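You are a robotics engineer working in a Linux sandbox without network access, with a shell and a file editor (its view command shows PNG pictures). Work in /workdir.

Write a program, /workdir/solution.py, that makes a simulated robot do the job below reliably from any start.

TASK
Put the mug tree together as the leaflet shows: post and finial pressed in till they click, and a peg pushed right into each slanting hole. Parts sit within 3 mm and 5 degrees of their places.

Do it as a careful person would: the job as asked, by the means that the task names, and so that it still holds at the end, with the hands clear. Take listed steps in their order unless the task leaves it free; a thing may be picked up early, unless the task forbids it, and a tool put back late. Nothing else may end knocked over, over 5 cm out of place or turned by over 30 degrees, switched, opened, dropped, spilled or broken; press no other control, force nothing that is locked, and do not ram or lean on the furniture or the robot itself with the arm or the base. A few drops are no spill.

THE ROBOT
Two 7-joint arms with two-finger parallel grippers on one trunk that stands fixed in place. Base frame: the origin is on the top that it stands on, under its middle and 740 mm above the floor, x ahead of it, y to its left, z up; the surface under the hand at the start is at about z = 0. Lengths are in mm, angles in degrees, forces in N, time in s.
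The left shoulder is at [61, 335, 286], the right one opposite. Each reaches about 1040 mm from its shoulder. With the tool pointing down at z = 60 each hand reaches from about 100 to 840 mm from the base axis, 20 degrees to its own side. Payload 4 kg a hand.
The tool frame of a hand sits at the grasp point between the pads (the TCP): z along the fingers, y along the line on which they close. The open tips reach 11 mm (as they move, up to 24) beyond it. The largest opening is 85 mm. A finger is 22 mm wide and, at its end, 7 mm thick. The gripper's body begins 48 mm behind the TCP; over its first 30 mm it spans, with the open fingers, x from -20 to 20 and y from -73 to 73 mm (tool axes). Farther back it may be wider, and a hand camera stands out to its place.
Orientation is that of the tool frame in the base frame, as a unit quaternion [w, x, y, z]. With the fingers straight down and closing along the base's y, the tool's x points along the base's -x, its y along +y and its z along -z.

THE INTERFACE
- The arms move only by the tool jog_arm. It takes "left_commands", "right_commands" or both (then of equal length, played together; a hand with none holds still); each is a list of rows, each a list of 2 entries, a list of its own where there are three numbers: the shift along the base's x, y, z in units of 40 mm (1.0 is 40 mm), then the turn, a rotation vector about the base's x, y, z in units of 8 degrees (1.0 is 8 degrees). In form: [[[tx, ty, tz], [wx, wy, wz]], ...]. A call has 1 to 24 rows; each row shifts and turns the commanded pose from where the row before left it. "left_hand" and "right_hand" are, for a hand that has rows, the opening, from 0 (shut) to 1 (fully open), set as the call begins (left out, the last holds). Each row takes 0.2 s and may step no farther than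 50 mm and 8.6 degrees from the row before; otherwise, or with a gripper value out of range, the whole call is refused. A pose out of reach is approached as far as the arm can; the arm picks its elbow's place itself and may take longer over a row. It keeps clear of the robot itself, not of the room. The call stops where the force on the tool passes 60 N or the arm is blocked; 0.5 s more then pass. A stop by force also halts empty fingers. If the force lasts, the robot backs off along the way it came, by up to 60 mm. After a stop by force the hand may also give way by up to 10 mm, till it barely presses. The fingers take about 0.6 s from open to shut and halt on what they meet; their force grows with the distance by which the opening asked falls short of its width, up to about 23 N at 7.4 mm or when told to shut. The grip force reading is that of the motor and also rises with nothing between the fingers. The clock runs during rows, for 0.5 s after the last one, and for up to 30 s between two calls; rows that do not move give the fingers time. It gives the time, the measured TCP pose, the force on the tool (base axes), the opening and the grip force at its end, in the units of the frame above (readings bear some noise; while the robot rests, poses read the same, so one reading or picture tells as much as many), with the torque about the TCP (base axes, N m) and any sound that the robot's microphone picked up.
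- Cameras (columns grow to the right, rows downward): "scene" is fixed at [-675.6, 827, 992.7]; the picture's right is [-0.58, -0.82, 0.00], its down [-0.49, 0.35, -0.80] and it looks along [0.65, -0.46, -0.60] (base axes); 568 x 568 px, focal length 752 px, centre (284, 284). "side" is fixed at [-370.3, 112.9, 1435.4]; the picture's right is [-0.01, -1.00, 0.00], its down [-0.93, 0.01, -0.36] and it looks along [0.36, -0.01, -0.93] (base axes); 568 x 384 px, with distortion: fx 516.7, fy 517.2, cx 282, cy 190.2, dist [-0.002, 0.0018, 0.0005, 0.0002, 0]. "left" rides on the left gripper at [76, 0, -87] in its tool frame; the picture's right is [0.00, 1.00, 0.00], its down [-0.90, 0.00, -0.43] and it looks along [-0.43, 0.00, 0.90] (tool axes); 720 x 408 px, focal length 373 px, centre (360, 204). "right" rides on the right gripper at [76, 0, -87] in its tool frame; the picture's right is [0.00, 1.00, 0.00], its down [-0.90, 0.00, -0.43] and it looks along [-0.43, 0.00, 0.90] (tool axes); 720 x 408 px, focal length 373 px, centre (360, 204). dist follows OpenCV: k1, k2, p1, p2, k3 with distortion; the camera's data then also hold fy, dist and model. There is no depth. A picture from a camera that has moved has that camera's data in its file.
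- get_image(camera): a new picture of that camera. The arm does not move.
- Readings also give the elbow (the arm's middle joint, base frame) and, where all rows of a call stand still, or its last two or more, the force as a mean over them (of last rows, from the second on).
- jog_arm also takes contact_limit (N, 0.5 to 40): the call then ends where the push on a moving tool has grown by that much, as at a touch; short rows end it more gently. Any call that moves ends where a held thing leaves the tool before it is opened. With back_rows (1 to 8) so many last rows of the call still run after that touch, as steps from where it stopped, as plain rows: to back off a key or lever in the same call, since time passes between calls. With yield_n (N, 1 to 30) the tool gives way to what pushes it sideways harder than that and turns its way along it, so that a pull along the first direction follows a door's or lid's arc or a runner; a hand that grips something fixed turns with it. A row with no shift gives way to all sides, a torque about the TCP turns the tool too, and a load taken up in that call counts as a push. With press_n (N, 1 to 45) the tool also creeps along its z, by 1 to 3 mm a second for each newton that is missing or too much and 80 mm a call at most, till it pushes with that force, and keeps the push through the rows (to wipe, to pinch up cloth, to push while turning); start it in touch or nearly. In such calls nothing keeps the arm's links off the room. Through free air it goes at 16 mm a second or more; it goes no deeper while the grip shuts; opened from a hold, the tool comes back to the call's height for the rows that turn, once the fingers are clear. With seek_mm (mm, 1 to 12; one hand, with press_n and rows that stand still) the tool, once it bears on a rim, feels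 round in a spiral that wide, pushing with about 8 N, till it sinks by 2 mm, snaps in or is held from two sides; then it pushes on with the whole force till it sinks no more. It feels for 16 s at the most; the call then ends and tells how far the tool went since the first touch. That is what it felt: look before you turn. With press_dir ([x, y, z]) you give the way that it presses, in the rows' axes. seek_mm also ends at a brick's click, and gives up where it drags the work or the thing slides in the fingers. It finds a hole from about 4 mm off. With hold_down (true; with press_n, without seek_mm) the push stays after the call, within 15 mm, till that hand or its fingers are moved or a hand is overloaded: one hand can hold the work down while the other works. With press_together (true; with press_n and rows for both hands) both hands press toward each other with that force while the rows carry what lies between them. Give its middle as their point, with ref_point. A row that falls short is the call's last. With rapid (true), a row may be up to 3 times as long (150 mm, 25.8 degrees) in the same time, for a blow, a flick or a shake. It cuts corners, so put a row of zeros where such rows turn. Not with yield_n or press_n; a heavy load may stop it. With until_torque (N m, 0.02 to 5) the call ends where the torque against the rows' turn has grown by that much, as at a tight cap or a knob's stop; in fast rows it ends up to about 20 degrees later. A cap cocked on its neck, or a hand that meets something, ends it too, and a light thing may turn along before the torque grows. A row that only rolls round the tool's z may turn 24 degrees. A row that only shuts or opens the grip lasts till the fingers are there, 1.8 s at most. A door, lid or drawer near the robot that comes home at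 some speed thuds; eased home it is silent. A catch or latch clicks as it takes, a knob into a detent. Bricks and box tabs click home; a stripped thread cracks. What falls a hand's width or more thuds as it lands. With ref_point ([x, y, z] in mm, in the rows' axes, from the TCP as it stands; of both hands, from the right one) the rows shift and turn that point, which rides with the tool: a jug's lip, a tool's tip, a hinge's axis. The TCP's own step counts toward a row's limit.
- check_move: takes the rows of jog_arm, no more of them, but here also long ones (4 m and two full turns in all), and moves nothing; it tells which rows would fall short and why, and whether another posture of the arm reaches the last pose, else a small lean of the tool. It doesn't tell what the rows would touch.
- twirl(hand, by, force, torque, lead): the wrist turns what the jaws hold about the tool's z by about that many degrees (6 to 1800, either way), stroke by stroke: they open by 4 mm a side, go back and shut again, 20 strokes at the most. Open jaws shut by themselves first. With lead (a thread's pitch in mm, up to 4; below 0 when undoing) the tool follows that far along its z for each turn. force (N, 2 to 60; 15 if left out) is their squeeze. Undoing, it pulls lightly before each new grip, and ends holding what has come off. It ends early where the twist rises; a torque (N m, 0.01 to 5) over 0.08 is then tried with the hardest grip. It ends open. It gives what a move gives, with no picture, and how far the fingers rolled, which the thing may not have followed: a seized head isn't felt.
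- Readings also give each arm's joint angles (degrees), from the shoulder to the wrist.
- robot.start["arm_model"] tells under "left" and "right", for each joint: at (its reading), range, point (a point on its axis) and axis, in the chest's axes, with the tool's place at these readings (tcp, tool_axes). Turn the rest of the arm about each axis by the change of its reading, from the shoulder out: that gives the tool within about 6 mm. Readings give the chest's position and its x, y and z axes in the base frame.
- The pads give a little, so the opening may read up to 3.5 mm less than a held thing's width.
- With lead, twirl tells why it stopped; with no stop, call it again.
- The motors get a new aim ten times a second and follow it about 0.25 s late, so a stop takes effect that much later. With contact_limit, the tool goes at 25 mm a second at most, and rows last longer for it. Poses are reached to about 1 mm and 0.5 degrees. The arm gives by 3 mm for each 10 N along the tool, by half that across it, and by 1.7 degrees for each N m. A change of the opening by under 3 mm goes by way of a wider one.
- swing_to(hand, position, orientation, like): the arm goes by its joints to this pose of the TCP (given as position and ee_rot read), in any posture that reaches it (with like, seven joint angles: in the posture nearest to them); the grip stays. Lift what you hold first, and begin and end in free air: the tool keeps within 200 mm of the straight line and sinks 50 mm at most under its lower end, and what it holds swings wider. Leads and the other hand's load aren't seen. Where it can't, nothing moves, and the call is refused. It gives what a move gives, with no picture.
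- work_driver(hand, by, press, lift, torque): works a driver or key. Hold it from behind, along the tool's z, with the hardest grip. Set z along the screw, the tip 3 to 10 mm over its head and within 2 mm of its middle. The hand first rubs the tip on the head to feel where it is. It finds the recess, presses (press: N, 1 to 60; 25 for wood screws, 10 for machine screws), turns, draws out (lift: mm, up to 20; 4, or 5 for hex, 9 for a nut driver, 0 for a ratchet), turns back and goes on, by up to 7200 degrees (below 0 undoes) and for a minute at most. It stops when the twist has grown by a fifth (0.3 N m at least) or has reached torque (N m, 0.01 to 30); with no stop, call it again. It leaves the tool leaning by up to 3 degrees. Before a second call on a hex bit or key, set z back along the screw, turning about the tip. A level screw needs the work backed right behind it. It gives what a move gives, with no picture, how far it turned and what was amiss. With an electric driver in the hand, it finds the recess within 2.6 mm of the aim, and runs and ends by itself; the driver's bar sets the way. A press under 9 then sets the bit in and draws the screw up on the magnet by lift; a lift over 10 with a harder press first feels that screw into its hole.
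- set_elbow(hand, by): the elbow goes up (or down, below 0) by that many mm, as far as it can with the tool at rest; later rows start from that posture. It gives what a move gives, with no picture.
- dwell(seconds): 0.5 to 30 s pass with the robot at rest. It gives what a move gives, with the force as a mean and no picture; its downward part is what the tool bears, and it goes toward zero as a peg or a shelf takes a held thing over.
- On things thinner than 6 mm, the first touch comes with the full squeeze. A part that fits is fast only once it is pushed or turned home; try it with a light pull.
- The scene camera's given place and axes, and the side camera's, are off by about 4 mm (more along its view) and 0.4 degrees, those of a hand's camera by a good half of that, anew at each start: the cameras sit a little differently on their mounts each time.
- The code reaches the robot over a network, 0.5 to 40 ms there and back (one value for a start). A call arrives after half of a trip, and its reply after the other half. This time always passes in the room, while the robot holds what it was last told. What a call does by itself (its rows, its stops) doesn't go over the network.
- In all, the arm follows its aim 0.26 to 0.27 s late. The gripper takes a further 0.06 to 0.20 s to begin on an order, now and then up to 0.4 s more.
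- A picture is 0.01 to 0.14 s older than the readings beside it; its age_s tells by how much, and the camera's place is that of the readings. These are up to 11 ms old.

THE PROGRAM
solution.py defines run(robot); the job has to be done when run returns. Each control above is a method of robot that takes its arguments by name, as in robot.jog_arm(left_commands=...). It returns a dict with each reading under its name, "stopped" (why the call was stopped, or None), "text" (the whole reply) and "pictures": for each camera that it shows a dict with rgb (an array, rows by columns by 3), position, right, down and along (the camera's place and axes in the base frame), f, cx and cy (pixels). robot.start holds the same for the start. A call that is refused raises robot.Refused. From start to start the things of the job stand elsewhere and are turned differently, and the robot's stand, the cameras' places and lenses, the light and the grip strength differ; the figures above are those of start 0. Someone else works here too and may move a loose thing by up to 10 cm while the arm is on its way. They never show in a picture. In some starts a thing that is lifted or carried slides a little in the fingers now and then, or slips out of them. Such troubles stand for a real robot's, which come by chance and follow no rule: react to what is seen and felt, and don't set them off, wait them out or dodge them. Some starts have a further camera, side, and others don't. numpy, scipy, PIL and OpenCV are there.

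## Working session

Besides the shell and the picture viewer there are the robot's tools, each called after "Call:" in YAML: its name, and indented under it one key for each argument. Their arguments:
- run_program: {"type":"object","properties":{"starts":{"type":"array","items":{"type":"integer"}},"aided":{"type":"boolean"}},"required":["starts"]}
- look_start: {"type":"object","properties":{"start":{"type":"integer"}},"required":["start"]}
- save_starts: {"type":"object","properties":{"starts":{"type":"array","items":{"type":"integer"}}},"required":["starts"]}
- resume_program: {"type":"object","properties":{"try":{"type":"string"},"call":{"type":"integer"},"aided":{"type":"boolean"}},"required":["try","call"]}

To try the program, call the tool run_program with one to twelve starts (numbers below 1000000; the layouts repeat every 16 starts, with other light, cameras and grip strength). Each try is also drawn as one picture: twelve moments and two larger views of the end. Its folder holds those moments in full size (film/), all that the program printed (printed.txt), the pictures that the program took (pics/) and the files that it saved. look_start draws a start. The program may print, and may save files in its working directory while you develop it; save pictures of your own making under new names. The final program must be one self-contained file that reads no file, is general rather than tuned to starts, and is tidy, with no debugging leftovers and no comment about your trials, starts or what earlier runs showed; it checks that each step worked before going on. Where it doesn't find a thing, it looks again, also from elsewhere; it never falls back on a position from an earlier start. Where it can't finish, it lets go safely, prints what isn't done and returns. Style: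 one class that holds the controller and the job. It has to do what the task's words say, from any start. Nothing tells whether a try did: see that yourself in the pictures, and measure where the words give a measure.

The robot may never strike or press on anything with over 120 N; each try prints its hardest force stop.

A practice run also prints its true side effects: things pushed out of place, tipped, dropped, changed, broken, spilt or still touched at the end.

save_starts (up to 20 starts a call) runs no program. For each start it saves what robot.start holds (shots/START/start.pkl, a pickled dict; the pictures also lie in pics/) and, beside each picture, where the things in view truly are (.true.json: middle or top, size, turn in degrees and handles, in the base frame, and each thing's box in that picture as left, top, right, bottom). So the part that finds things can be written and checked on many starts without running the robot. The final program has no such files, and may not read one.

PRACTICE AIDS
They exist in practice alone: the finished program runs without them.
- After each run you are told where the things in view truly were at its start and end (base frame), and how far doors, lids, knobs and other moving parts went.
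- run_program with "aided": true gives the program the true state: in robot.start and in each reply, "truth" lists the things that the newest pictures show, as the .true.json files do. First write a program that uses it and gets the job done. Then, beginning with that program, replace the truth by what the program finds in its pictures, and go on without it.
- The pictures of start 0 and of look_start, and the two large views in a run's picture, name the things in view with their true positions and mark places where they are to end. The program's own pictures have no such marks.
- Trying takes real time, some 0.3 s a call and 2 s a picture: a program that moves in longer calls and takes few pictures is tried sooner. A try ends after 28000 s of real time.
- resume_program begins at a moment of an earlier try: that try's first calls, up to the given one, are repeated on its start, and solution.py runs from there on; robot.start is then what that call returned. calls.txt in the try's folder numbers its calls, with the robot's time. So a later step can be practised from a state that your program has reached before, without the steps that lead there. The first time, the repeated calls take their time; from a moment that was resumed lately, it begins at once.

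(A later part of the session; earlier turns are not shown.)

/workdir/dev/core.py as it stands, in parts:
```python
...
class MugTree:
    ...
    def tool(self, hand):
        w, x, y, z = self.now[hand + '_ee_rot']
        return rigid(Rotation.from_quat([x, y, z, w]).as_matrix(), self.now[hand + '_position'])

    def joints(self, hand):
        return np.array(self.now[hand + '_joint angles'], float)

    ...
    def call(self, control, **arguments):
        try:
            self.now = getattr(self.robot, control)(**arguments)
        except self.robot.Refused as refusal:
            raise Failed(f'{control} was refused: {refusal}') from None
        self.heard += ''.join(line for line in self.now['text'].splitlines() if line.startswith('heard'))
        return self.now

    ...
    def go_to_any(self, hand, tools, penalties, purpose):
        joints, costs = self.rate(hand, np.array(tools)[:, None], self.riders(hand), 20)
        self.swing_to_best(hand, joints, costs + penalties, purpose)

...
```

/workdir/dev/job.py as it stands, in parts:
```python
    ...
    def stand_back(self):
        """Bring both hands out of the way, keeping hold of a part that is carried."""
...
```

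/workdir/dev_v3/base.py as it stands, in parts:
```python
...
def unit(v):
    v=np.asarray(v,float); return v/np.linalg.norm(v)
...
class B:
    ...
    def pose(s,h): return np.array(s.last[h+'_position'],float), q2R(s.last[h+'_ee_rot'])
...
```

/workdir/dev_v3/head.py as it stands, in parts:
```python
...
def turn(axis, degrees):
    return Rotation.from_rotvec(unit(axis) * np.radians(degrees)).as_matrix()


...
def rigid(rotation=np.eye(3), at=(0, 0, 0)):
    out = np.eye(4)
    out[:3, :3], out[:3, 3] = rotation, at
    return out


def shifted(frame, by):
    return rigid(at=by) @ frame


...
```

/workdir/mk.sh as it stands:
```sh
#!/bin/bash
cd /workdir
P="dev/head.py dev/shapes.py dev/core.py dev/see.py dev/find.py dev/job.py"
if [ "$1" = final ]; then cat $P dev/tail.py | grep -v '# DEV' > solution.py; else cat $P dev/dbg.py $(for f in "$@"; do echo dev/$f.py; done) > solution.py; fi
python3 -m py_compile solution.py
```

```bash
cd /workdir && sed -n 1,48p runs/031_start14/log.txt | cut -c1-200; echo ......; sed -n 178,215p runs/031_start14/log.txt | cut -c1-200; echo .....;  sed -n 445,485p runs/031_start14/log.txt | cut -c1-200
```

```text
    1 jog_a l t=1.2 [414.6, 469.3, 400.3] F [-0.2, -0.9, 0.2] o 85.3 q [10, 10, 40, 80, -6, 92, -151]  
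    2 jog_a r t=2.4 [374.5, 15.0, 399.5] F [-0.2, -0.6, -0.8] o 85.3 q [45, 22, -4, 63, 2, 96, 131]  
> survey call 2 t=2.4
  best left look over the table [-0.32 -0.06 -0.05] 17 250
    3 swing l t=7.0 [327.8, 382.6, 450.3] F [0.1, -0.1, 0.6] o 85.3 q [18, -9, 28, 87, 0, 98, -78]  
    4 swing l t=11.5 [219.9, 346.3, 472.8] F [-0.8, 1.0, -0.5] o 85.3 q [22, -27, 13, 94, 5, 103, -4]  
  best right look over the table [-0.34 -0.1  -0.06] 18 250
    7 swing r t=16.5 [350.6, -221.2, 466.6] F [0.4, -0.2, -0.8] o 85.3 q [22, -2, 3, 80, -1, 99, 75]  
    8 swing r t=20.1 [213.5, -336.1, 463.9] F [-0.1, 0.3, 0.6] o 85.3 q [-10, -26, 0, 96, -4, 102, 19]  
  best right stand aside [0.68 0.69 0.73] 48 96
    11 swing r t=23.6 [320.3, -344.8, 430.1] F [0.0, -0.9, -0.4] o 85.3 q [-4, -7, -1, 90, 0, 97, 4]  
  best left look over the table [-0.96 -0.9  -0.89] 149 250
    12 swing l t=28.3 [193.0, 68.7, 416.3] F [0.5, 0.3, 0.0] o 85.3 q [71, -8, -1, 95, 9, 86, -74]  
  best left look over the table [-0.55 -0.44 -0.39] 163 250
    15 swing l t=35.4 [180.2, 9.9, 388.4] F [0.2, 0.2, -0.2] o 85.3 q [71, 4, -1, 88, 3, 89, 18]  
    16 swing l t=40.8 [166.7, -45.8, 350.3] F [0.0, 0.3, 0.4] o 85.3 q [71, 16, 0, 80, -4, 91, 111]  
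  best left look over the table [-0.35 -0.18 -0.17] 163 250
    19 swing l t=44.6 [201.7, 190.5, 396.2] F [-0.3, -1.0, 0.0] o 85.3 q [74, -20, 37, 105, -7, 92, 139]  
  best left look over the table [-0.25 -0.19 -0.05] 159 250
    22 swing l t=51.2 [237.0, 162.1, 385.3] F [-0.2, 0.5, -0.1] o 85.3 q [52, -12, 19, 104, -9, 86, 54]  
    23 swing l t=56.2 [283.2, 141.8, 361.3] F [0.2, 0.6, 0.0] o 85.3 q [30, -5, 1, 102, -11, 81, -30]  
  best left stand aside [0.71 0.74 0.75] 48 96
    26 swing l t=60.1 [319.9, 375.2, 429.7] F [0.4, -0.8, -0.5] o 85.3 q [-7, -7, 3, 90, 0, 96, -36]  
  best right look over the table [-0.67 -0.6  -0.58] 132 250
    27 swing r t=63.2 [278.1, -89.1, 402.2] F [-0.6, 1.0, -0.2] o 85.3 q [34, -3, -6, 92, -8, 85, -33]  
  best right look over the table [-0.05  0.07  0.12] 135 250
    30 swing r t=68.4 [286.4, -223.3, 370.7] F [-0.2, -0.6, 0.3] o 85.3 q [-1, -9, 3, 108, -23, 87, 23]  
  best right look over the table [0.14 0.14 0.15] 141 250
    33 swing r t=75.4 [590.0, -340.5, 628.4] F [-10.3, -5.8, 0.6] o 84.7 q [-34, -13, -26, 109, 66, -8, 20]  
    34 swing r t=80.9 [222.1, -202.1, 348.5] F [-0.2, 0.4, 0.0] o 85.2 q [-67, -17, -55, 110, 154, -100, 22]  
  best right look over the table [0.21 0.35 0.42] 144 250
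    37 swing r t=86.0 [259.1, -37.1, 339.3] F [-0.5, 0.7, -0.3] o 85.2 q [-98, -25, -114, 86, 148, -102, -15]  
  best right stand aside [1.15 1.19 1.2 ] 48 96
    40 swing r t=93.1 [543.0, 197.7, 714.4] F [-0.2, 0.5, -0.1] o 85.2 q [-78, -34, -95, 74, 92, -7, -12]  
    41 swing r t=95.3 [592.0, -67.0, 779.4] F [-6.2, -6.4, 0.9] o 83.1 q [-75, -26, -88, 78, 62, 23, -7] dq [  3.56  -3.27 -11.61  -4.2   22.32 -23.69   8.2 ] ['stops so far: 1, the hardest at 60 N', 
FAILED survey stopped (right hand): the force on the tool passed its limit at 60 N (the readings are from after the stop); the commanded pose is now the measured one
< survey cpu 5.8
  best right stand aside [0.92 0.93 0.96] 48 96
    42 swing r t=100.0 [319.8, -345.3, 429.7] F [-0.5, -0.1, -1.0] o 82.0 q [-73, -12, -52, 89, -10, 98, -25]  ['stops so far: 1, the hardest at 60 N']
> survey call 42 t=100.0
  best left look over the table [-0.99 -0.96 -0.86] 134 250
    43 swing l t=102.5 [202.0, 122.1, 348.2] F [-0.6, 1.6, -0.2] o 85.3 q [8, -22, -29, 114, -14, 73, -32]  ['stops so far: 1, the hardest at 60 N']
  best left look over the table [-0.51 -0.46 -0.42] 124 250
    46 swing l t=107.5 [228.4, -96.5, 366.1] F [-0.4, -0.4, 0.0] o 85.3 q [72, 24, -1, 65, 7, 96, -62]  ['stops so far: 1, the hardest at 60 N']
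  best left look over the table [-0.52 -0.4  -0.18] 144 250
    49 swing l t=112.7 [266.3, 284.0, 372.4] F [0.0, 0.2, 0.9] o 85.3 q [39, -20, 38, 111, -9, 85, -3]  ['stops so far: 1, the hardest at 60 N']
  best left look over the table [-0.39 -0.17 -0.15] 157 250
    52 swing l t=118.7 [227.6, 234.5, 381.5] F [-0.2, -0.8, 0.7] o 85.3 q [51, -22, 32, 110, -8, 88, 70]  ['stops so far: 1, the hardest at 60 N']
......
> offer left lower peg 1 call 160 t=345.5
  best left put in the lower peg 1 [0.97 1.    inf] 2 12
    161 swing l t=347.2 [226.8, 170.9, 190.4] F [-0.2, 1.1, -0.4] o 14.7 q [41, 29, -3, 106, 1, 84, 15]  ['stops so far: 1, the hardest at 60 N']
    162 swing l t=350.3 [169.9, 119.7, 160.8] F [0.1, -0.5, -0.6] o 14.7 q [18, 28, -2, 127, -34, 65, 61]  ['stops so far: 1, the hardest at 60 N']
  best right watch from the side [2.24 2.29 2.38] 30 328
    165 swing r t=355.4 [311.4, -177.0, 287.6] F [0.6, 0.4, 0.7] o 43.7 q [4, 13, 0, 106, -26, 85, 18]  ['stops so far: 1, the hardest at 60 N']
    166 swing r t=359.1 [250.9, -52.0, 195.8] F [0.6, 0.5, 0.1] o 43.7 q [10, 33, -2, 121, -51, 72, 76]  ['stops so far: 1, the hardest at 60 N']
  fit16 [164, 168] peg [165.6  58.  118.7] el 33.7 az 86.1 yaw -22.6 share 0.85/211 d [-0.08 -0.4  -1.47  0.11  0.93 -0.04] err [0.1 1.  0.3] 56 -50.0
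  fit16 [164, 168] tree [157.8  12.3   0.1] el 89.9 az 175.9 yaw 83.8 share 0.79/470 d [-0.6  -0.1   0.14 -0.09 -0.    0.08] err [0.6 0.3 0.1] 0 -96.0
  tip [ 1.65  3.04 34.49] lean [-1.33 -1.88] tree tilt [-0.09  0.01]
    169 jog_a l contact_limit=6.00 t=362.3 [166.8, 94.4, 144.1] F [1.0, 0.0, -0.3] o 14.7 q [22, 32, -4, 124, -35, 63, 58]  ['stops so far: 1, the hardest at 60 N']
  fit17 [171, 172] peg [160.4  34.2 100.6] el 35.3 az 83.2 yaw -25.2 share 0.83/211 d [ 0.62  0.22 -2.68  0.15  1.94 -0.15] err [0.7 1.3 0.3] 54 -52.0
  fit17 [171, 172] tree [157.6  12.3   0.1] el 89.9 az 173.7 yaw 83.6 share 0.74/512 d [ 0.01  0.21  0.05 -0.11  0.   -0.21] err [0.4 0.3 0.1] 0 -96.0
  tip [0.86 0.57 4.32] lean [0.27 0.38] tree tilt [-0.11  0.01]
    173 jog_a l t=364.6 [166.9, 95.9, 144.0] F [-0.1, -0.1, 0.1] o 14.7 q [22, 32, -4, 125, -35, 63, 59]  ['stops so far: 1, the hardest at 60 N']
    174 jog_a l t=365.4 [165.9, 96.3, 143.0] F [0.2, 0.0, 0.2] o 14.7 q [22, 31, -4, 126, -36, 62, 59]  ['stops so far: 1, the hardest at 60 N']
> slide left lower peg 1 call 174 t=365.4
    175 jog_a l t=367.0 [162.6, 78.8, 131.5] F [-0.3, 3.2, 3.7] o 15.1 q [24, 34, -5, 125, -38, 60, 58]  ['stops so far: 1, the hardest at 60 N']
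  fit18 [176, 177] peg [156.9  15.   93.1] el 30.8 az 85.0 yaw -21.7 share 0.79/153 d [-0.85 -0.02 -1.68 -0.74  8.6   0.78] err [-0.8  1.  -1.1] 60 -47.0
  fit18 [176, 177] tree [157.   -0.6   0. ] el 87.2 az 70.3 yaw 83.7 share 0.16/515 d [-12.87  -0.78   0.01   0.66   2.77   0.07] err [ 2.1  6.3 -0.1] 0 -97.0
FAILED slide the tree is not where it was
> draw_out left lower peg 1 call 177 t=367.0
    178 jog_a l t=371.9 [166.8, 115.1, 156.0] F [-0.8, 0.3, -0.6] o 15.1 q [20, 29, -3, 126, -33, 65, 58]  ['stops so far: 1, the hardest at 60 N']
< carry_out cpu 11.9
  best right stand aside [0.8  0.81 0.85] 48 96
    179 swing r t=375.4 [320.1, -347.9, 430.2] F [-0.5, 0.5, 0.3] o 43.7 q [0, -7, 4, 91, 0, 96, 94]  ['stops so far: 1, the hardest at 60 N']
    180 jog_a r right_hand=1.00 t=377.1 [320.1, -348.0, 430.0] F [0.7, 1.0, 0.2] o 85.1 q [0, -7, 4, 91, 0, 96, 94]  ['stops so far: 1, the hardest at 60 N']
  best left stand aside [0.79 0.83 0.84] 48 96
    181 swing l t=379.8 [319.6, 372.9, 430.5] F [-0.4, 0.4, -0.2] o 15.1 q [-8, -7, 1, 90, 0, 97, 54]  ['stops so far: 1, the hardest at 60 N']
> survey call 181 t=379.8
  best right look over the table [-1.02 -0.86 -0.86] 145 250
    182 swing r t=383.4 [177.6, -74.1, 356.4] F [-0.2, -0.2, 0.3] o 85.1 q [52, -6, 0, 104, -11, 80, 126]  ['stops so far: 1, the hardest at 60 N']
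  best right look over the table [-0.78 -0.77 -0.76] 136 250
    185 swing r t=390.3 [225.0, -30.8, 371.3] F [0.5, 0.8, -0.1] o 85.1 q [51, 4, -4, 91, -6, 85, 31]  ['stops so far: 1, the hardest at 60 N']
    186 swing r t=395.9 [267.5, 17.0, 375.9] F [-0.5, 0.1, 0.3] o 85.1 q [58, 14, -1, 78, 0, 90, -63]  ['stops so far: 1, the hardest at 60 N']
  best right look over the table [-0.79 -0.77 -0.51] 155 250
    189 swing r t=400.2 [296.9, -204.6, 427.7] F [0.0, 0.4, -0.8] o 85.1 q [12, -8, 0, 93, -14, 94, -22]  ['stops so far: 1, the hardest at 60 N']
  best right look over the table [-0.35 -0.13 -0.07] 139 250
.....
    368 swing l t=695.2 [61.1, -46.6, 269.1] F [-0.5, 0.0, -0.4] o 14.8 q [96, 16, -1, 96, 9, 74, -124]  ['stops so far: 1, the hardest at 60 N']
  best right watch from the side [1.39 1.48 1.55] 103 456
    371 swing r t=700.4 [258.2, -251.3, 311.3] F [-0.2, -0.3, -0.3] o 84.7 q [-8, 5, 2, 112, -21, 92, 38]  ['stops so far: 1, the hardest at 60 N']
    372 swing r t=704.2 [195.7, -146.7, 287.4] F [0.0, -0.7, 0.7] o 84.7 q [-11, 16, 2, 133, -42, 87, -22]  ['stops so far: 1, the hardest at 60 N']
  fit51 [370, 374] peg [119.3 -21.  228.2] el 33.0 az -156.9 yaw 24.0 share 0.89/196 d [-0.41 -0.4  -2.12 -0.22 -1.22  0.32] err [-0.   0.4  0.4] 56 -49.0
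  fit51 [370, 374] tree [159.   -4.6  -0.1] el 90.0 az 115.2 yaw 83.4 share 0.85/182 d [-0.39  0.74 -0.07 -0.01  0.02  0.  ] err [-0.1  0.4 -0.1] 0 -97.0
  tip [ 5.01  0.62 32.69] lean [-1.96  0.21] tree tilt [-0.01  0.02]
    375 jog_a l contact_limit=6.00 t=707.2 [82.2, -39.0, 251.3] F [0.7, -0.2, 0.0] o 14.8 q [92, 15, -1, 101, 8, 69, -120]  ['stops so far: 1, the hardest at 60 N']
  fit52 [377, 378] peg [137.7 -14.  207.8] el 35.8 az -156.8 yaw 23.5 share 0.85/191 d [ 2.39 -0.25 -0.52  0.01 -1.92  0.01] err [-0.4  0.8 -0.1] 54 -48.0
  fit52 [377, 378] tree [158.7  -4.4  -0. ] el 89.9 az 69.4 yaw 83.4 share 0.82/205 d [ 0.23  0.32 -0.02  0.01  0.06 -0.  ] err [-0.3  0.8 -0. ] 0 -97.0
  tip [-0.44 -0.7   4.85] lean [0.8  0.07] tree tilt [0.02 0.06]
    379 jog_a l t=709.4 [80.5, -39.1, 251.6] F [0.3, 0.7, 0.6] o 14.8 q [92, 15, -1, 100, 8, 70, -120]  ['stops so far: 1, the hardest at 60 N']
    380 jog_a l t=710.2 [80.7, -37.9, 250.4] F [-0.3, -0.9, -0.4] o 14.8 q [92, 15, -1, 101, 8, 69, -120]  ['stops so far: 1, the hardest at 60 N']
    381 jog_a l t=711.0 [81.7, -39.1, 251.6] F [0.5, 0.4, -1.3] o 14.8 q [93, 15, -1, 101, 9, 69, -121]  ['stops so far: 1, the hardest at 60 N']
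    382 jog_a l t=711.8 [80.3, -39.3, 251.5] F [0.9, 0.0, 0.0] o 14.8 q [93, 15, -1, 100, 9, 70, -121]  ['stops so far: 1, the hardest at 60 N']
> slide left upper peg 1 call 382 t=711.8
    383 jog_a l t=713.3 [98.5, -30.3, 238.1] F [-1.2, 0.4, 2.2] o 14.8 q [90, 15, 0, 104, 9, 66, -119]  ['stops so far: 1, the hardest at 60 N']
  fit53 [384, 385] peg [162.4  -1.1 209.2] el 23.4 az -156.0 yaw 23.2 share 0.81/125 d [ 0.5  -0.35  0.78  0.07  1.58 -0.09] err [ 0.1  0.3 -0.1] 67 -54.0
  fit53 [384, 385] tree [159.8  -4.8   0.1] el 88.9 az 18.7 yaw 83.4 share 0.15/239 d [-0.26 -1.21  0.06  0.97  0.46  0.  ] err [-8.9 -5.  -6. ] 6 -97.0
FAILED slide the tree is not where it was
< carry_out cpu 3.5
  best right stand aside [0.76 0.77 0.8 ] 48 96
    386 swing r t=716.7 [319.9, -364.5, 430.5] F [0.7, 0.1, -0.5] o 84.7 q [-7, -7, 1, 90, 0, 97, -37]  ['stops so far: 1, the hardest at 60 N']
  best left stand aside [0.8  0.83 0.87] 48 96
    387 swing l t=721.9 [320.3, 356.2, 430.6] F [-0.2, 0.2, -2.4] o 14.3 q [-4, -7, 2, 90, 0, 97, -130]  ['stops so far: 1, the hardest at 60 N']
> survey call 387 t=721.9
  best right look over the table [-0.97 -0.94 -0.88] 140 250
    388 swing r t=724.5 [258.2, -150.2, 397.5] F [-1.0, -0.5, -0.6] o 84.7 q [30, -13, 1, 102, -11, 83, -22]  ['heard: thud, thud', 'stops so far: 1, the hardest at 60 N']
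  best right look over the table [-0.72 -0.69 -0.55] 141 250
    391 swing r t=729.9 [116.8, 35.9, 376.4] F [0.0, 0.3, -0.1] o 84.7 q [96, 8, -3, 89, 21, 87, -86]  ['stops so far: 1, the hardest at 60 N']
  best right look over the table [-0.38 -0.25 -0.19] 144 250
    394 swing r t=734.2 [291.7, 54.2, 390.7] F [0.8, -0.1, 0.7] o 84.7 q [58, 21, 2, 65, -3, 98, -44]  ['stops so far: 1, the hardest at 60 N']
  best right look over the table [-0.13 -0.08  0.04] 133 250
    397 swing r t=740.2 [124.0, -70.4, 335.7] F [0.0, -0.1, -1.0] o 84.7 q [93, -8, -6, 112, 20, 77, -118]  ['stops so far: 1, the hardest at 60 N']
  best right stand aside [0.8  0.83 0.87] 48 96
    400 swing r t=744.6 [278.0, -183.0, 377.4] F [0.3, -0.4, 1.1] o 84.7 q [41, -7, -4, 101, 10, 87, -122]  ['stops so far: 1, the hardest at 60 N']
    401 swing r t=747.5 [320.4, -364.8, 430.1] F [0.3, 0.7, 0.2] o 84.7 q [-6, -7, 2, 90, 0, 96, -127]  ['stops so far: 1, the hardest at 60 N']
  fit54 [390, 393, 396] tree [256. 344.   0.] el 89.9 az 125.7 yaw 83.4 share 0.34/279 d [ 4.05 -0.57  0.05 -0.03  0.04 -0.  ] err [ -1. -11.  -8.] 9 -9.0
FAILED survey the tree is not where it was
< survey cpu 2.5
  best left stand aside [0.8  0.85 0.89] 48 96
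```

View /workdir/runs/031_start14/film.png

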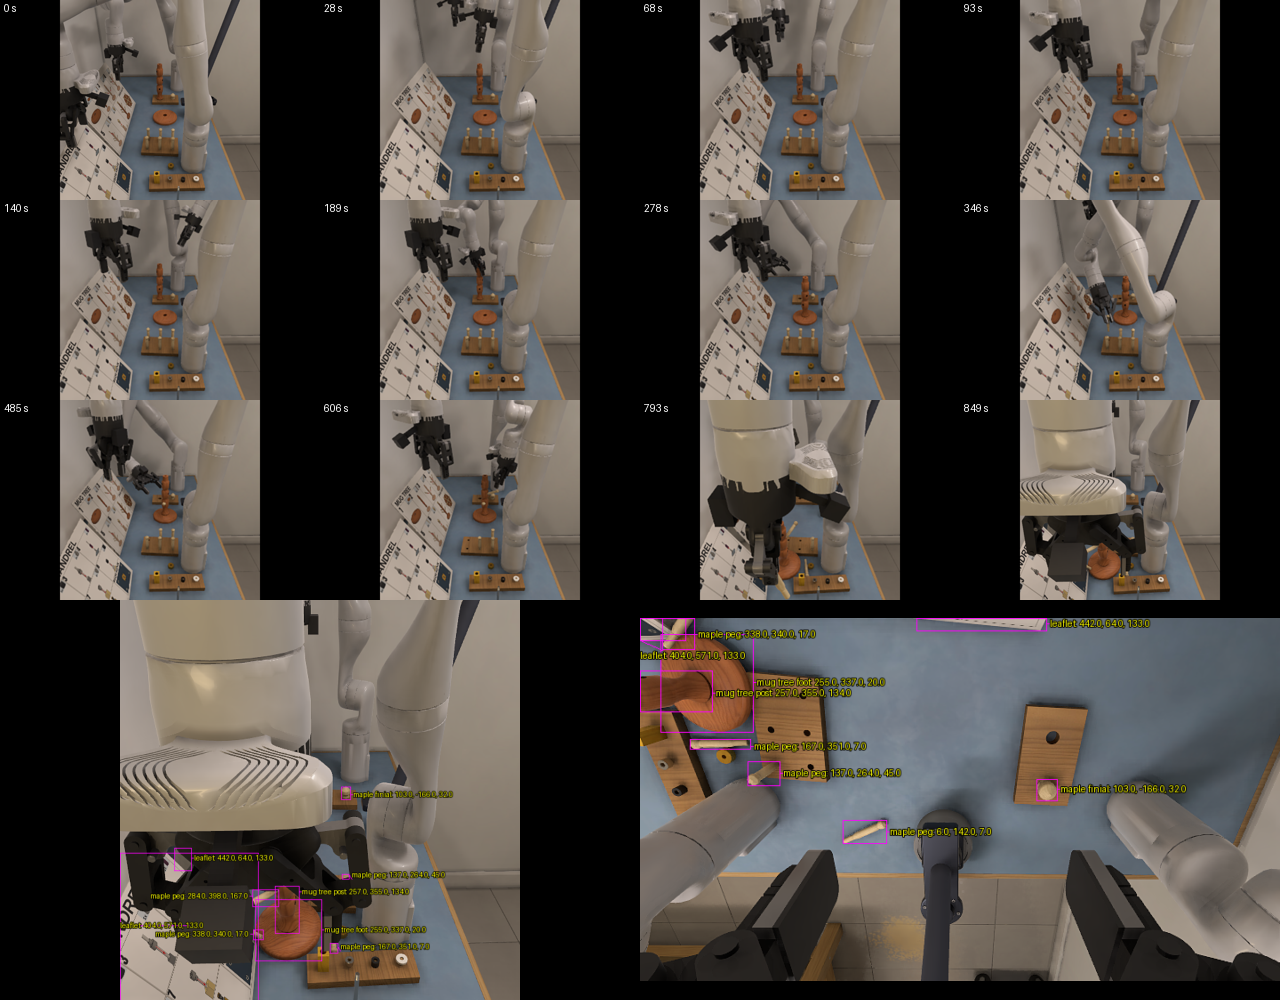

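```bash
cd /workdir && ls runs/031_start14 | head -30; sed -n 372,386p runs/031_start14/calls.txt | cut -c1-400; sed -n '/def slide/,/def insert/p' dev_v2/job.py; sed -n '/def offer/,/def press/p' dev_v2/job.py
```

```text
calls.txt
ck122.gz
ck205.gz
ck232.gz
ck271.gz
ck313.gz
ck351.gz
ck72.gz
film
film.png
fit002.jpg
fit003.jpg
fit004.jpg
fit005.jpg
fit006.jpg
fit007.jpg
fit008.jpg
fit009.jpg
fit010.jpg
fit011.jpg
fit012.jpg
fit013.jpg
fit014.jpg
fit015.jpg
fit016.jpg
fit017.jpg
fit018.jpg
fit020.jpg
fit021.jpg
fit022.jpg
372 704.2 s swing_to
373 705.3 s dwell
374 705.3 s get_image
375 707.2 s jog_arm
376 708.3 s dwell
377 708.3 s get_image
378 708.4 s get_image
379 709.4 s jog_arm
380 710.2 s jog_arm
381 711.0 s jog_arm
382 711.8 s jog_arm
383 713.3 s jog_arm
384 713.4 s get_image
385 713.5 s get_image
386 716.7 s swing_to
    def slide(self, hand, step):
        """Slide a peg in by stages, seeing after each that it moved and the tree did not; tells whether it is home."""
        depth, tree = STEPS[step]['depth'], self.tree
        for stage in (4.0, depth + 0.6):
            if depth - self.short_of(step, self.carried(hand)) < stage + 1.5:
                self.move(hand, *gap(self.tool(hand), self.lined_up(hand, step, -stage)), 1.5)
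                self.measure(hand, self.both_views(), 1.0)
                tip = carry(np.linalg.inv(self.hole(step)), self.carried(hand)[:3, 3])
                self.set_tree(pose(self.tree[:3, 3] * (1, 1, 0), Z, self.tree[:3, 0]))
                if np.hypot(*tip[:2]) > 2 or -tip[2] < stage - 1.8:
                    return False
        return True

    def let_settle(self, hand, step, twist):
        """Open the fingers round a peg and see how it rests; if it hangs too low, take it again to twist it."""
        part, roll = self.held[hand], self.carried(hand)[:3, 0]
        self.grip(hand, part['opening'])
        del self.held[hand]
        frame = self.in_hole(self.both_views(), step)
        if frame is not None and twist and (self.sag(step, frame) > 3.5 or self.short_of(step, frame) > 1.2):
            self.take(hand, part, pose(frame[:3, 3], frame[:3, 2], roll) @ rigid(turn(Z, twist)))
            self.measure(hand, self.both_views(), 0.3)
            return False
        self.release(hand, part['opening'])
        if frame is None:
            raise Failed(f'the {step} did not stay in')
        return True

    def insert(self, hand, step):
    def offer(self, hand, step):
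        """Bring the part just before its hole and line it up by sight."""
        part = self.held[hand]
        self.swing_to_best(hand, *self.rate_insertions(hand, step, part['grasp'], part['width'],
                                                       self.insertions(step, part['grasp'])), f'put in the {step}')
        self.measure(hand, self.watch_hole(hand, step), 0.1)
        for _ in range(3):
            self.jog(hand, self.lined_up(hand, step, NEAR), 1.5, 10, contact_limit=6)
            self.measure(hand, self.both_views(), 0.1)
            shift, spin = gap(self.tool(hand), self.lined_up(hand, step, NEAR))
            if np.linalg.norm(shift) < 3 and np.linalg.norm(spin) < 2:
                break
        self.jog(hand, self.lined_up(hand, step, NEAR), 0.7, 10)

    def press(self, hand, step):
```

```bash
cd /workdir && for r in runs/031_start*; do echo == $r; grep -B14 -A5 '^> slide' $r/log.txt | grep -v 'swing\|best' | awk '/^  tip/{t=$0} /^> slide/{s=$0; getline a; getline b; getline c; getline d; if (b ~ /fit/) {split(a,x,"F "); print substr(s,9,22), "|", substr(t,3,50), "| F", substr(x[2],1,18), "|", substr(d,1,75)}}'; done
```

```text
== runs/031_start1
right lower peg 1 call | tip [ 0.6  -0.68  4.8 ] lean [0.07 0.03] tree tilt | F [-0.8, -0.2, 0.2]  |   tip [ -0.17   0.41 -17.72] lean [-0.26 -0.21] tree tilt [-0.04  0.04]
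left lower peg 2 call  | tip [ 0.21 -0.14  5.09] lean [0.11 0.01] tree tilt | F [-0.8, 2.6, 1.6] o |   tip [ -0.03   0.01 -16.52] lean [-0.27 -0.65] tree tilt [-0.05 -0.04]
right middle peg 1 cal | tip [-0.19  0.1   4.43] lean [0.46 0.26] tree tilt | F [1.1, -0.6, 1.2] o |   tip [ -0.4   -0.59 -18.  ] lean [0.6  0.16] tree tilt [ 0.1  -0.05]
left middle peg 2 call | tip [0.74 0.22 5.82] lean [-0.26  0.12] tree tilt  | F [0.5, -0.2, 1.3] o |   tip [ -0.11  -0.41 -16.58] lean [0.54 0.61] tree tilt [ 0.11 -0.02]
left upper peg 1 call  | tip [ 1.09 -0.14  5.  ] lean [-0.03  0.  ] tree ti | F [-0.9, 1.9, -0.1]  |   tip [ -0.69  -0.42 -18.81] lean [0.18 0.23] tree tilt [0.07 0.03]
right upper peg 2 call | tip [-0.05 -0.37  4.33] lean [-0.14 -0.23] tree ti | F [-0.1, -0.4, -0.2] |   tip [ -0.54   0.42 -17.85] lean [ 0.15 -0.17] tree tilt [ 0.02 -0.07]
== runs/031_start11
right lower peg 1 call | tip [-0.5   1.04  5.39] lean [ 0.19 -0.4 ] tree ti | F [0.4, 0.3, 0.5] o  |   tip [ -1.04   0.55 -17.17] lean [ 0.5  -0.56] tree tilt [-0.09 -0.02]
right lower peg 2 call | tip [0.44 1.25 5.65] lean [-0.52 -0.49] tree tilt  | F [-1.3, 0.8, 0.4] o |   tip [ -0.06  -0.08 -17.71] lean [0.41 0.18] tree tilt [0.18 0.04]
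left middle peg 1 call | tip [0.31 1.25 5.53] lean [-1.14 -0.74] tree tilt  | F [1.8, 1.4, 3.2] o  | FAILED slide the tree is not where it was
right middle peg 1 cal | tip [0.78 0.71 5.62] lean [-0.34  0.22] tree tilt  | F [0.8, 1.5, 1.6] o  |   tip [ -0.21   0.07 -17.17] lean [ 0.13 -0.55] tree tilt [0.01 0.07]
right middle peg 2 cal | tip [-0.55  2.85  4.86] lean [ 1.22 -0.95] tree ti | F [-1.1, -0.8, 1.3]  | FAILED slide the tree is not where it was
left middle peg 2 call | tip [ 0.8  -0.3   5.72] lean [-0.28 -0.24] tree ti | F [-1.0, -0.1, -0.5] |   tip [ -0.61  -0.21 -17.33] lean [ 1.19 -0.42] tree tilt [0.22 0.05]
right upper peg 1 call | tip [-0.46 -0.65  4.53] lean [-0.54 -1.43] tree ti | F [-0.4, 1.3, 2.9] o |   tip [ -0.48  -0.63 -17.27] lean [0.51 0.73] tree tilt [-0.05  0.  ]
== runs/031_start14
left lower peg 1 call  | tip [0.86 0.57 4.32] lean [0.27 0.38] tree tilt [- | F [-0.3, 3.2, 3.7] o | FAILED slide the tree is not where it was
left lower peg 1 call  | tip [0.19 0.61 4.66] lean [-0.44 -0.17] tree tilt  | F [0.3, 1.9, 0.8] o  |   tip [ -0.56   0.08 -16.89] lean [1.48 0.17] tree tilt [-0.06  0.01]
left lower peg 2 call  | tip [-0.12  0.32  4.45] lean [-0.29 -0.98] tree ti | F [-0.3, 0.5, -0.3]  |   tip [  0.01  -0.05 -16.87] lean [-0.12  0.91] tree tilt [-0.12  0.06]
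right middle peg 1 cal | tip [0.6  0.13 5.31] lean [-0.15  0.13] tree tilt  | F [-0.5, 0.1, 0.9] o |   tip [ -0.14   0.41 -16.99] lean [-0.83 -0.09] tree tilt [-0.06  0.04]
right middle peg 2 cal | tip [0.66 0.3  5.67] lean [-0.35  1.22] tree tilt  | F [1.6, -1.5, 0.7] o |   tip [ -0.19  -0.2  -17.37] lean [0.39 0.93] tree tilt [-0.13  0.03]
left upper peg 1 call  | tip [-0.44 -0.7   4.85] lean [0.8  0.07] tree tilt | F [-1.2, 0.4, 2.2] o | FAILED slide the tree is not where it was
== runs/031_start15
right lower peg 1 call | tip [-0.08 -0.4   5.35] lean [ 0.34 -0.09] tree ti | F [0.1, 0.8, 0.4] o  |   tip [ -0.35   0.29 -17.01] lean [-0.56  0.06] tree tilt [0.06 0.04]
right lower peg 2 call | tip [-0.16 -0.49  4.5 ] lean [0.09 0.08] tree tilt | F [0.0, -1.3, 0.7] o |   tip [ -1.17   1.17 -17.98] lean [ 1.49 -1.07] tree tilt [-0.25  0.24]
left middle peg 1 call | tip [0.62 0.57 4.17] lean [-0.24 -0.33] tree tilt  | F [-0.6, -0.2, 0.5]  |   tip [ -0.52   0.23 -16.88] lean [-0.3 -0.4] tree tilt [-0.17 -0.22]
right middle peg 2 cal | tip [-0.55  0.34  3.86] lean [ 0.75 -0.5 ] tree ti | F [-0.2, 0.0, -0.7]  |   tip [ -1.78   1.97 -17.51] lean [ 1.56 -0.86] tree tilt [-0.23 -0.34]
right middle peg 2 cal | tip [0.85 1.03 5.03] lean [-0.47  0.18] tree tilt  | F [0.2, 0.5, 0.0] o  |   tip [ -1.8    1.65 -17.09] lean [ 1.33 -1.17] tree tilt [-0.22 -0.36]
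right upper peg 1 call | tip [0.26 0.49 5.58] lean [0.14 0.49] tree tilt [- | F [-1.7, 1.0, 6.5] o | FAILED slide the tree is not where it was
== runs/031_start2
left lower peg 1 call  | tip [0.49 0.07 5.28] lean [-0.33  0.6 ] tree tilt  | F [0.1, -0.4, 0.0] o |   tip [ -0.13  -0.18 -17.28] lean [0.22 0.16] tree tilt [-0.06  0.12]
left lower peg 2 call  | tip [0.58 0.44 5.71] lean [-0.26 -0.13] tree tilt  | F [-0.3, -0.1, -0.5] |   tip [ -0.76  -2.03 -16.78] lean [0.97 1.33] tree tilt [-0.23  0.03]
right middle peg 1 cal | tip [0.02 0.4  4.4 ] lean [ 0.18 -0.  ] tree tilt  | F [1.3, -0.3, 0.0] o |   tip [ -0.6    0.12 -16.92] lean [ 0.94 -0.2 ] tree tilt [ 0.   -0.06]
left middle peg 2 call | tip [0.34 0.2  5.25] lean [-0.08 -0.02] tree tilt  | F [-1.2, 1.0, -0.5]  |   tip [ -0.52   0.41 -16.97] lean [-0.36 -0.98] tree tilt [-0.04 -0.06]
left upper peg 1 call  | tip [-0.58 -0.1   4.98] lean [0.21 0.09] tree tilt | F [0.9, 0.3, -0.1] o |   tip [ -0.17  -0.36 -18.63] lean [-1.92  0.23] tree tilt [0.06 0.09]
right upper peg 2 call | tip [ 0.11 -0.03  5.55] lean [ 0.06 -0.16] tree ti | F [-0.8, -0.3, 1.9]  |   tip [ -0.46   0.46 -17.25] lean [-0.3   0.11] tree tilt [0.26 0.13]
== runs/031_start4
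right lower peg 1 call | tip [ 0.5  -0.86  5.63] lean [0.11 0.22] tree tilt | F [1.1, -0.1, 1.2] o |   tip [ -0.49  -0.41 -17.73] lean [0.13 0.37] tree tilt [-0.1  -0.04]
right lower peg 2 call | tip [0.91 0.23 4.91] lean [-0.32 -0.22] tree tilt  | F [-1.0, -0.6, 1.2]  |   tip [ -0.6    1.08 -16.75] lean [0.04 0.76] tree tilt [-0.01 -0.49]
left middle peg 1 call | tip [-0.43 -0.26  4.83] lean [1.25 0.07] tree tilt | F [-0.1, 0.0, 0.3] o |   tip [  3.3    0.55 -16.21] lean [-3.95 -0.73] tree tilt [0.96 0.63]
left middle peg 1 call | tip [-0.3  -0.18  4.4 ] lean [ 1.3  -0.48] tree ti | F [0.0, 0.2, 0.0] o  | FAILED slide the tree is not where it was
left middle peg 1 call | tip [ 0.02 -0.47  5.14] lean [ 0.17 -0.05] tree ti | F [-0.5, 0.4, -0.2]  |   tip [  1.64   0.37 -14.7 ] lean [-2.2  -0.29] tree tilt [0.03 0.04]
right middle peg 2 cal | tip [-0.23 -0.03  5.64] lean [ 0.15 -0.49] tree ti | F [-0.2, -0.5, -1.7] |   tip [  0.4   -0.19 -12.77] lean [-3.24  0.19] tree tilt [0.05 0.05]
right middle peg 2 cal | tip [ 0.08 -0.24  4.95] lean [ 0.1  -0.25] tree ti | F [-1.3, 0.4, 0.9] o |   tip [ -0.11  -0.33 -16.84] lean [-0.11  0.6 ] tree tilt [0.01 0.06]
left upper peg 1 call  | tip [-0.3  -0.3   4.02] lean [ 0.25 -0.42] tree ti | F [1.3, 1.3, 2.7] o  | FAILED slide the tree is not where it was
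left upper peg 1 call  | tip [-0.38 -0.77  4.87] lean [0.26 0.04] tree tilt | F [0.1, 2.1, 1.7] o  |   tip [ -0.15  -0.31 -17.64] lean [-0.6   0.19] tree tilt [ 0.19 -0.5 ]
```

```bash
cd /workdir && cat > dev/e20.py <<'EOF'
def run(robot):
    s=MugTree(robot); s.stand_back(); h='right'; rng=np.random.default_rng(0); R=[]
    T=pose((300,-60,380),(-0.45,0.2,-0.87),X)
    s.go_to_any(h,[T@rigid(turn(Z,a)) for a in (0,90,180,270)],np.zeros(4),'x'); s.call('dwell',seconds=1)
    def rec(tag,sh,sp=(0,0,0)): R.append((tag,np.array(sh,float),np.array(sp,float),s.tool(h),s.joints(h),s.now['time_s']))
    def go(tag,sh,n=1,tail=0,dw=False,**k):
        s.call('jog_arm',right_commands=[[(np.array(sh)/n/40).tolist(),[0,0,0]]]*n+[[[0,0,0],[0,0,0]]]*tail,**k); rec(tag,sh)
        if dw: s.call('dwell',seconds=0.5); rec('dwell',0*X)
    rec('start',0*X); d=unit([0.7,0.3,-0.57])
    for i in range(4): go('zero',0*X)
    for i in range(14): go('rand',rng.normal(0,0.7,3),dw=i<6)
    for i in range(12): go('line',1.5*d)
    for i in range(12): go('tiny',-0.2*d)
    for i in range(10): go('line3',-3*d,3,2)
    for i in range(10): go('cl',2*d,1,0,contact_limit=6)
    for i in range(10): go('long',(-1)**i*20*d,4)
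    for i in range(10): go('press0',2*d*(-1)**i,1,0,yield_n=5)
    base=s.tool(h)
    for i in range(12):
        G=shifted(base,rng.normal(0,1,3)+3*d*(i%2)); x,y,z,w=Rotation.from_matrix(G[:3,:3]).as_quat().tolist()
        s.call('swing_to',hand=h,position=G[:3,3].tolist(),orientation=[w,x,y,z],like=s.joints(h).tolist()); rec('swing',G[:3,3]-s.tool(h)[:3,3])
    pickle.dump(R,open('R.pkl','wb'))
EOF
./mk.sh e20
```

```text
(no output)
```

Call:
run_program:
  starts: [0]
  aided: true

```text
start 0: the program ran to its end; ended at 96 s after 104 calls; force stops 0; side effects: none; picture: runs/032_start0/film.png
truly, at the start (base frame, mm): mug tree foot middle [175.0, 17.0, 11.0], turned 95.0 degrees; maple peg middle [3.0, 221.0, 45.0], turned -81.0 degrees; maple peg middle [11.0, 167.0, 45.0], turned -81.0 degrees; maple peg middle [57.0, 229.0, 45.0], turned -81.0 degrees; maple peg middle [65.0, 176.0, 45.0], turned -81.0 degrees; maple peg middle [111.0, 238.0, 45.0], turned -81.0 degrees; maple peg middle [120.0, 184.0, 45.0], turned -81.0 degrees; mug tree post middle [232.0, -262.0, 120.0], turned 161.0 degrees; maple finial middle [0.0, -144.0, 24.0], turned -46.0 degrees; leaflet middle [447.0, 570.0, 133.0], turned -90.0 degrees; leaflet middle [427.0, -17.0, 133.0], turned -83.0 degrees; yellow pen blank middle [255.0, 420.0, 40.0], turned -90.0 degrees; end bushing middle [207.0, 420.0, 27.0], turned -90.0 degrees; purple pen blank middle [255.0, 720.0, 44.0], turned -90.0 degrees; right peg board middle [183.0, 420.0, 20.0], turned -90.0 degrees; black spacer middle [159.0, 420.0, 25.0], turned -90.0 degrees
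truly, at the end (base frame, mm): mug tree foot middle [175.0, 17.0, 11.0], turned 95.0 degrees; maple peg middle [3.0, 221.0, 45.0], turned -81.0 degrees; maple peg middle [11.0, 167.0, 45.0], turned -81.0 degrees; maple peg middle [57.0, 229.0, 45.0], turned -81.0 degrees; maple peg middle [65.0, 176.0, 45.0], turned -81.0 degrees; maple peg middle [111.0, 238.0, 45.0], turned -81.0 degrees; maple peg middle [120.0, 184.0, 45.0], turned -81.0 degrees; mug tree post middle [232.0, -262.0, 120.0], turned 161.0 degrees; maple finial middle [0.0, -144.0, 24.0], turned -46.0 degrees; leaflet middle [427.0, -17.0, 133.0], turned -83.0 degrees; leaflet middle [447.0, 570.0, 133.0], turned -90.0 degrees; post board middle [128.0, -130.0, 9.0], turned -90.0 degrees; yellow pen blank middle [255.0, 420.0, 40.0], turned -90.0 degrees
```

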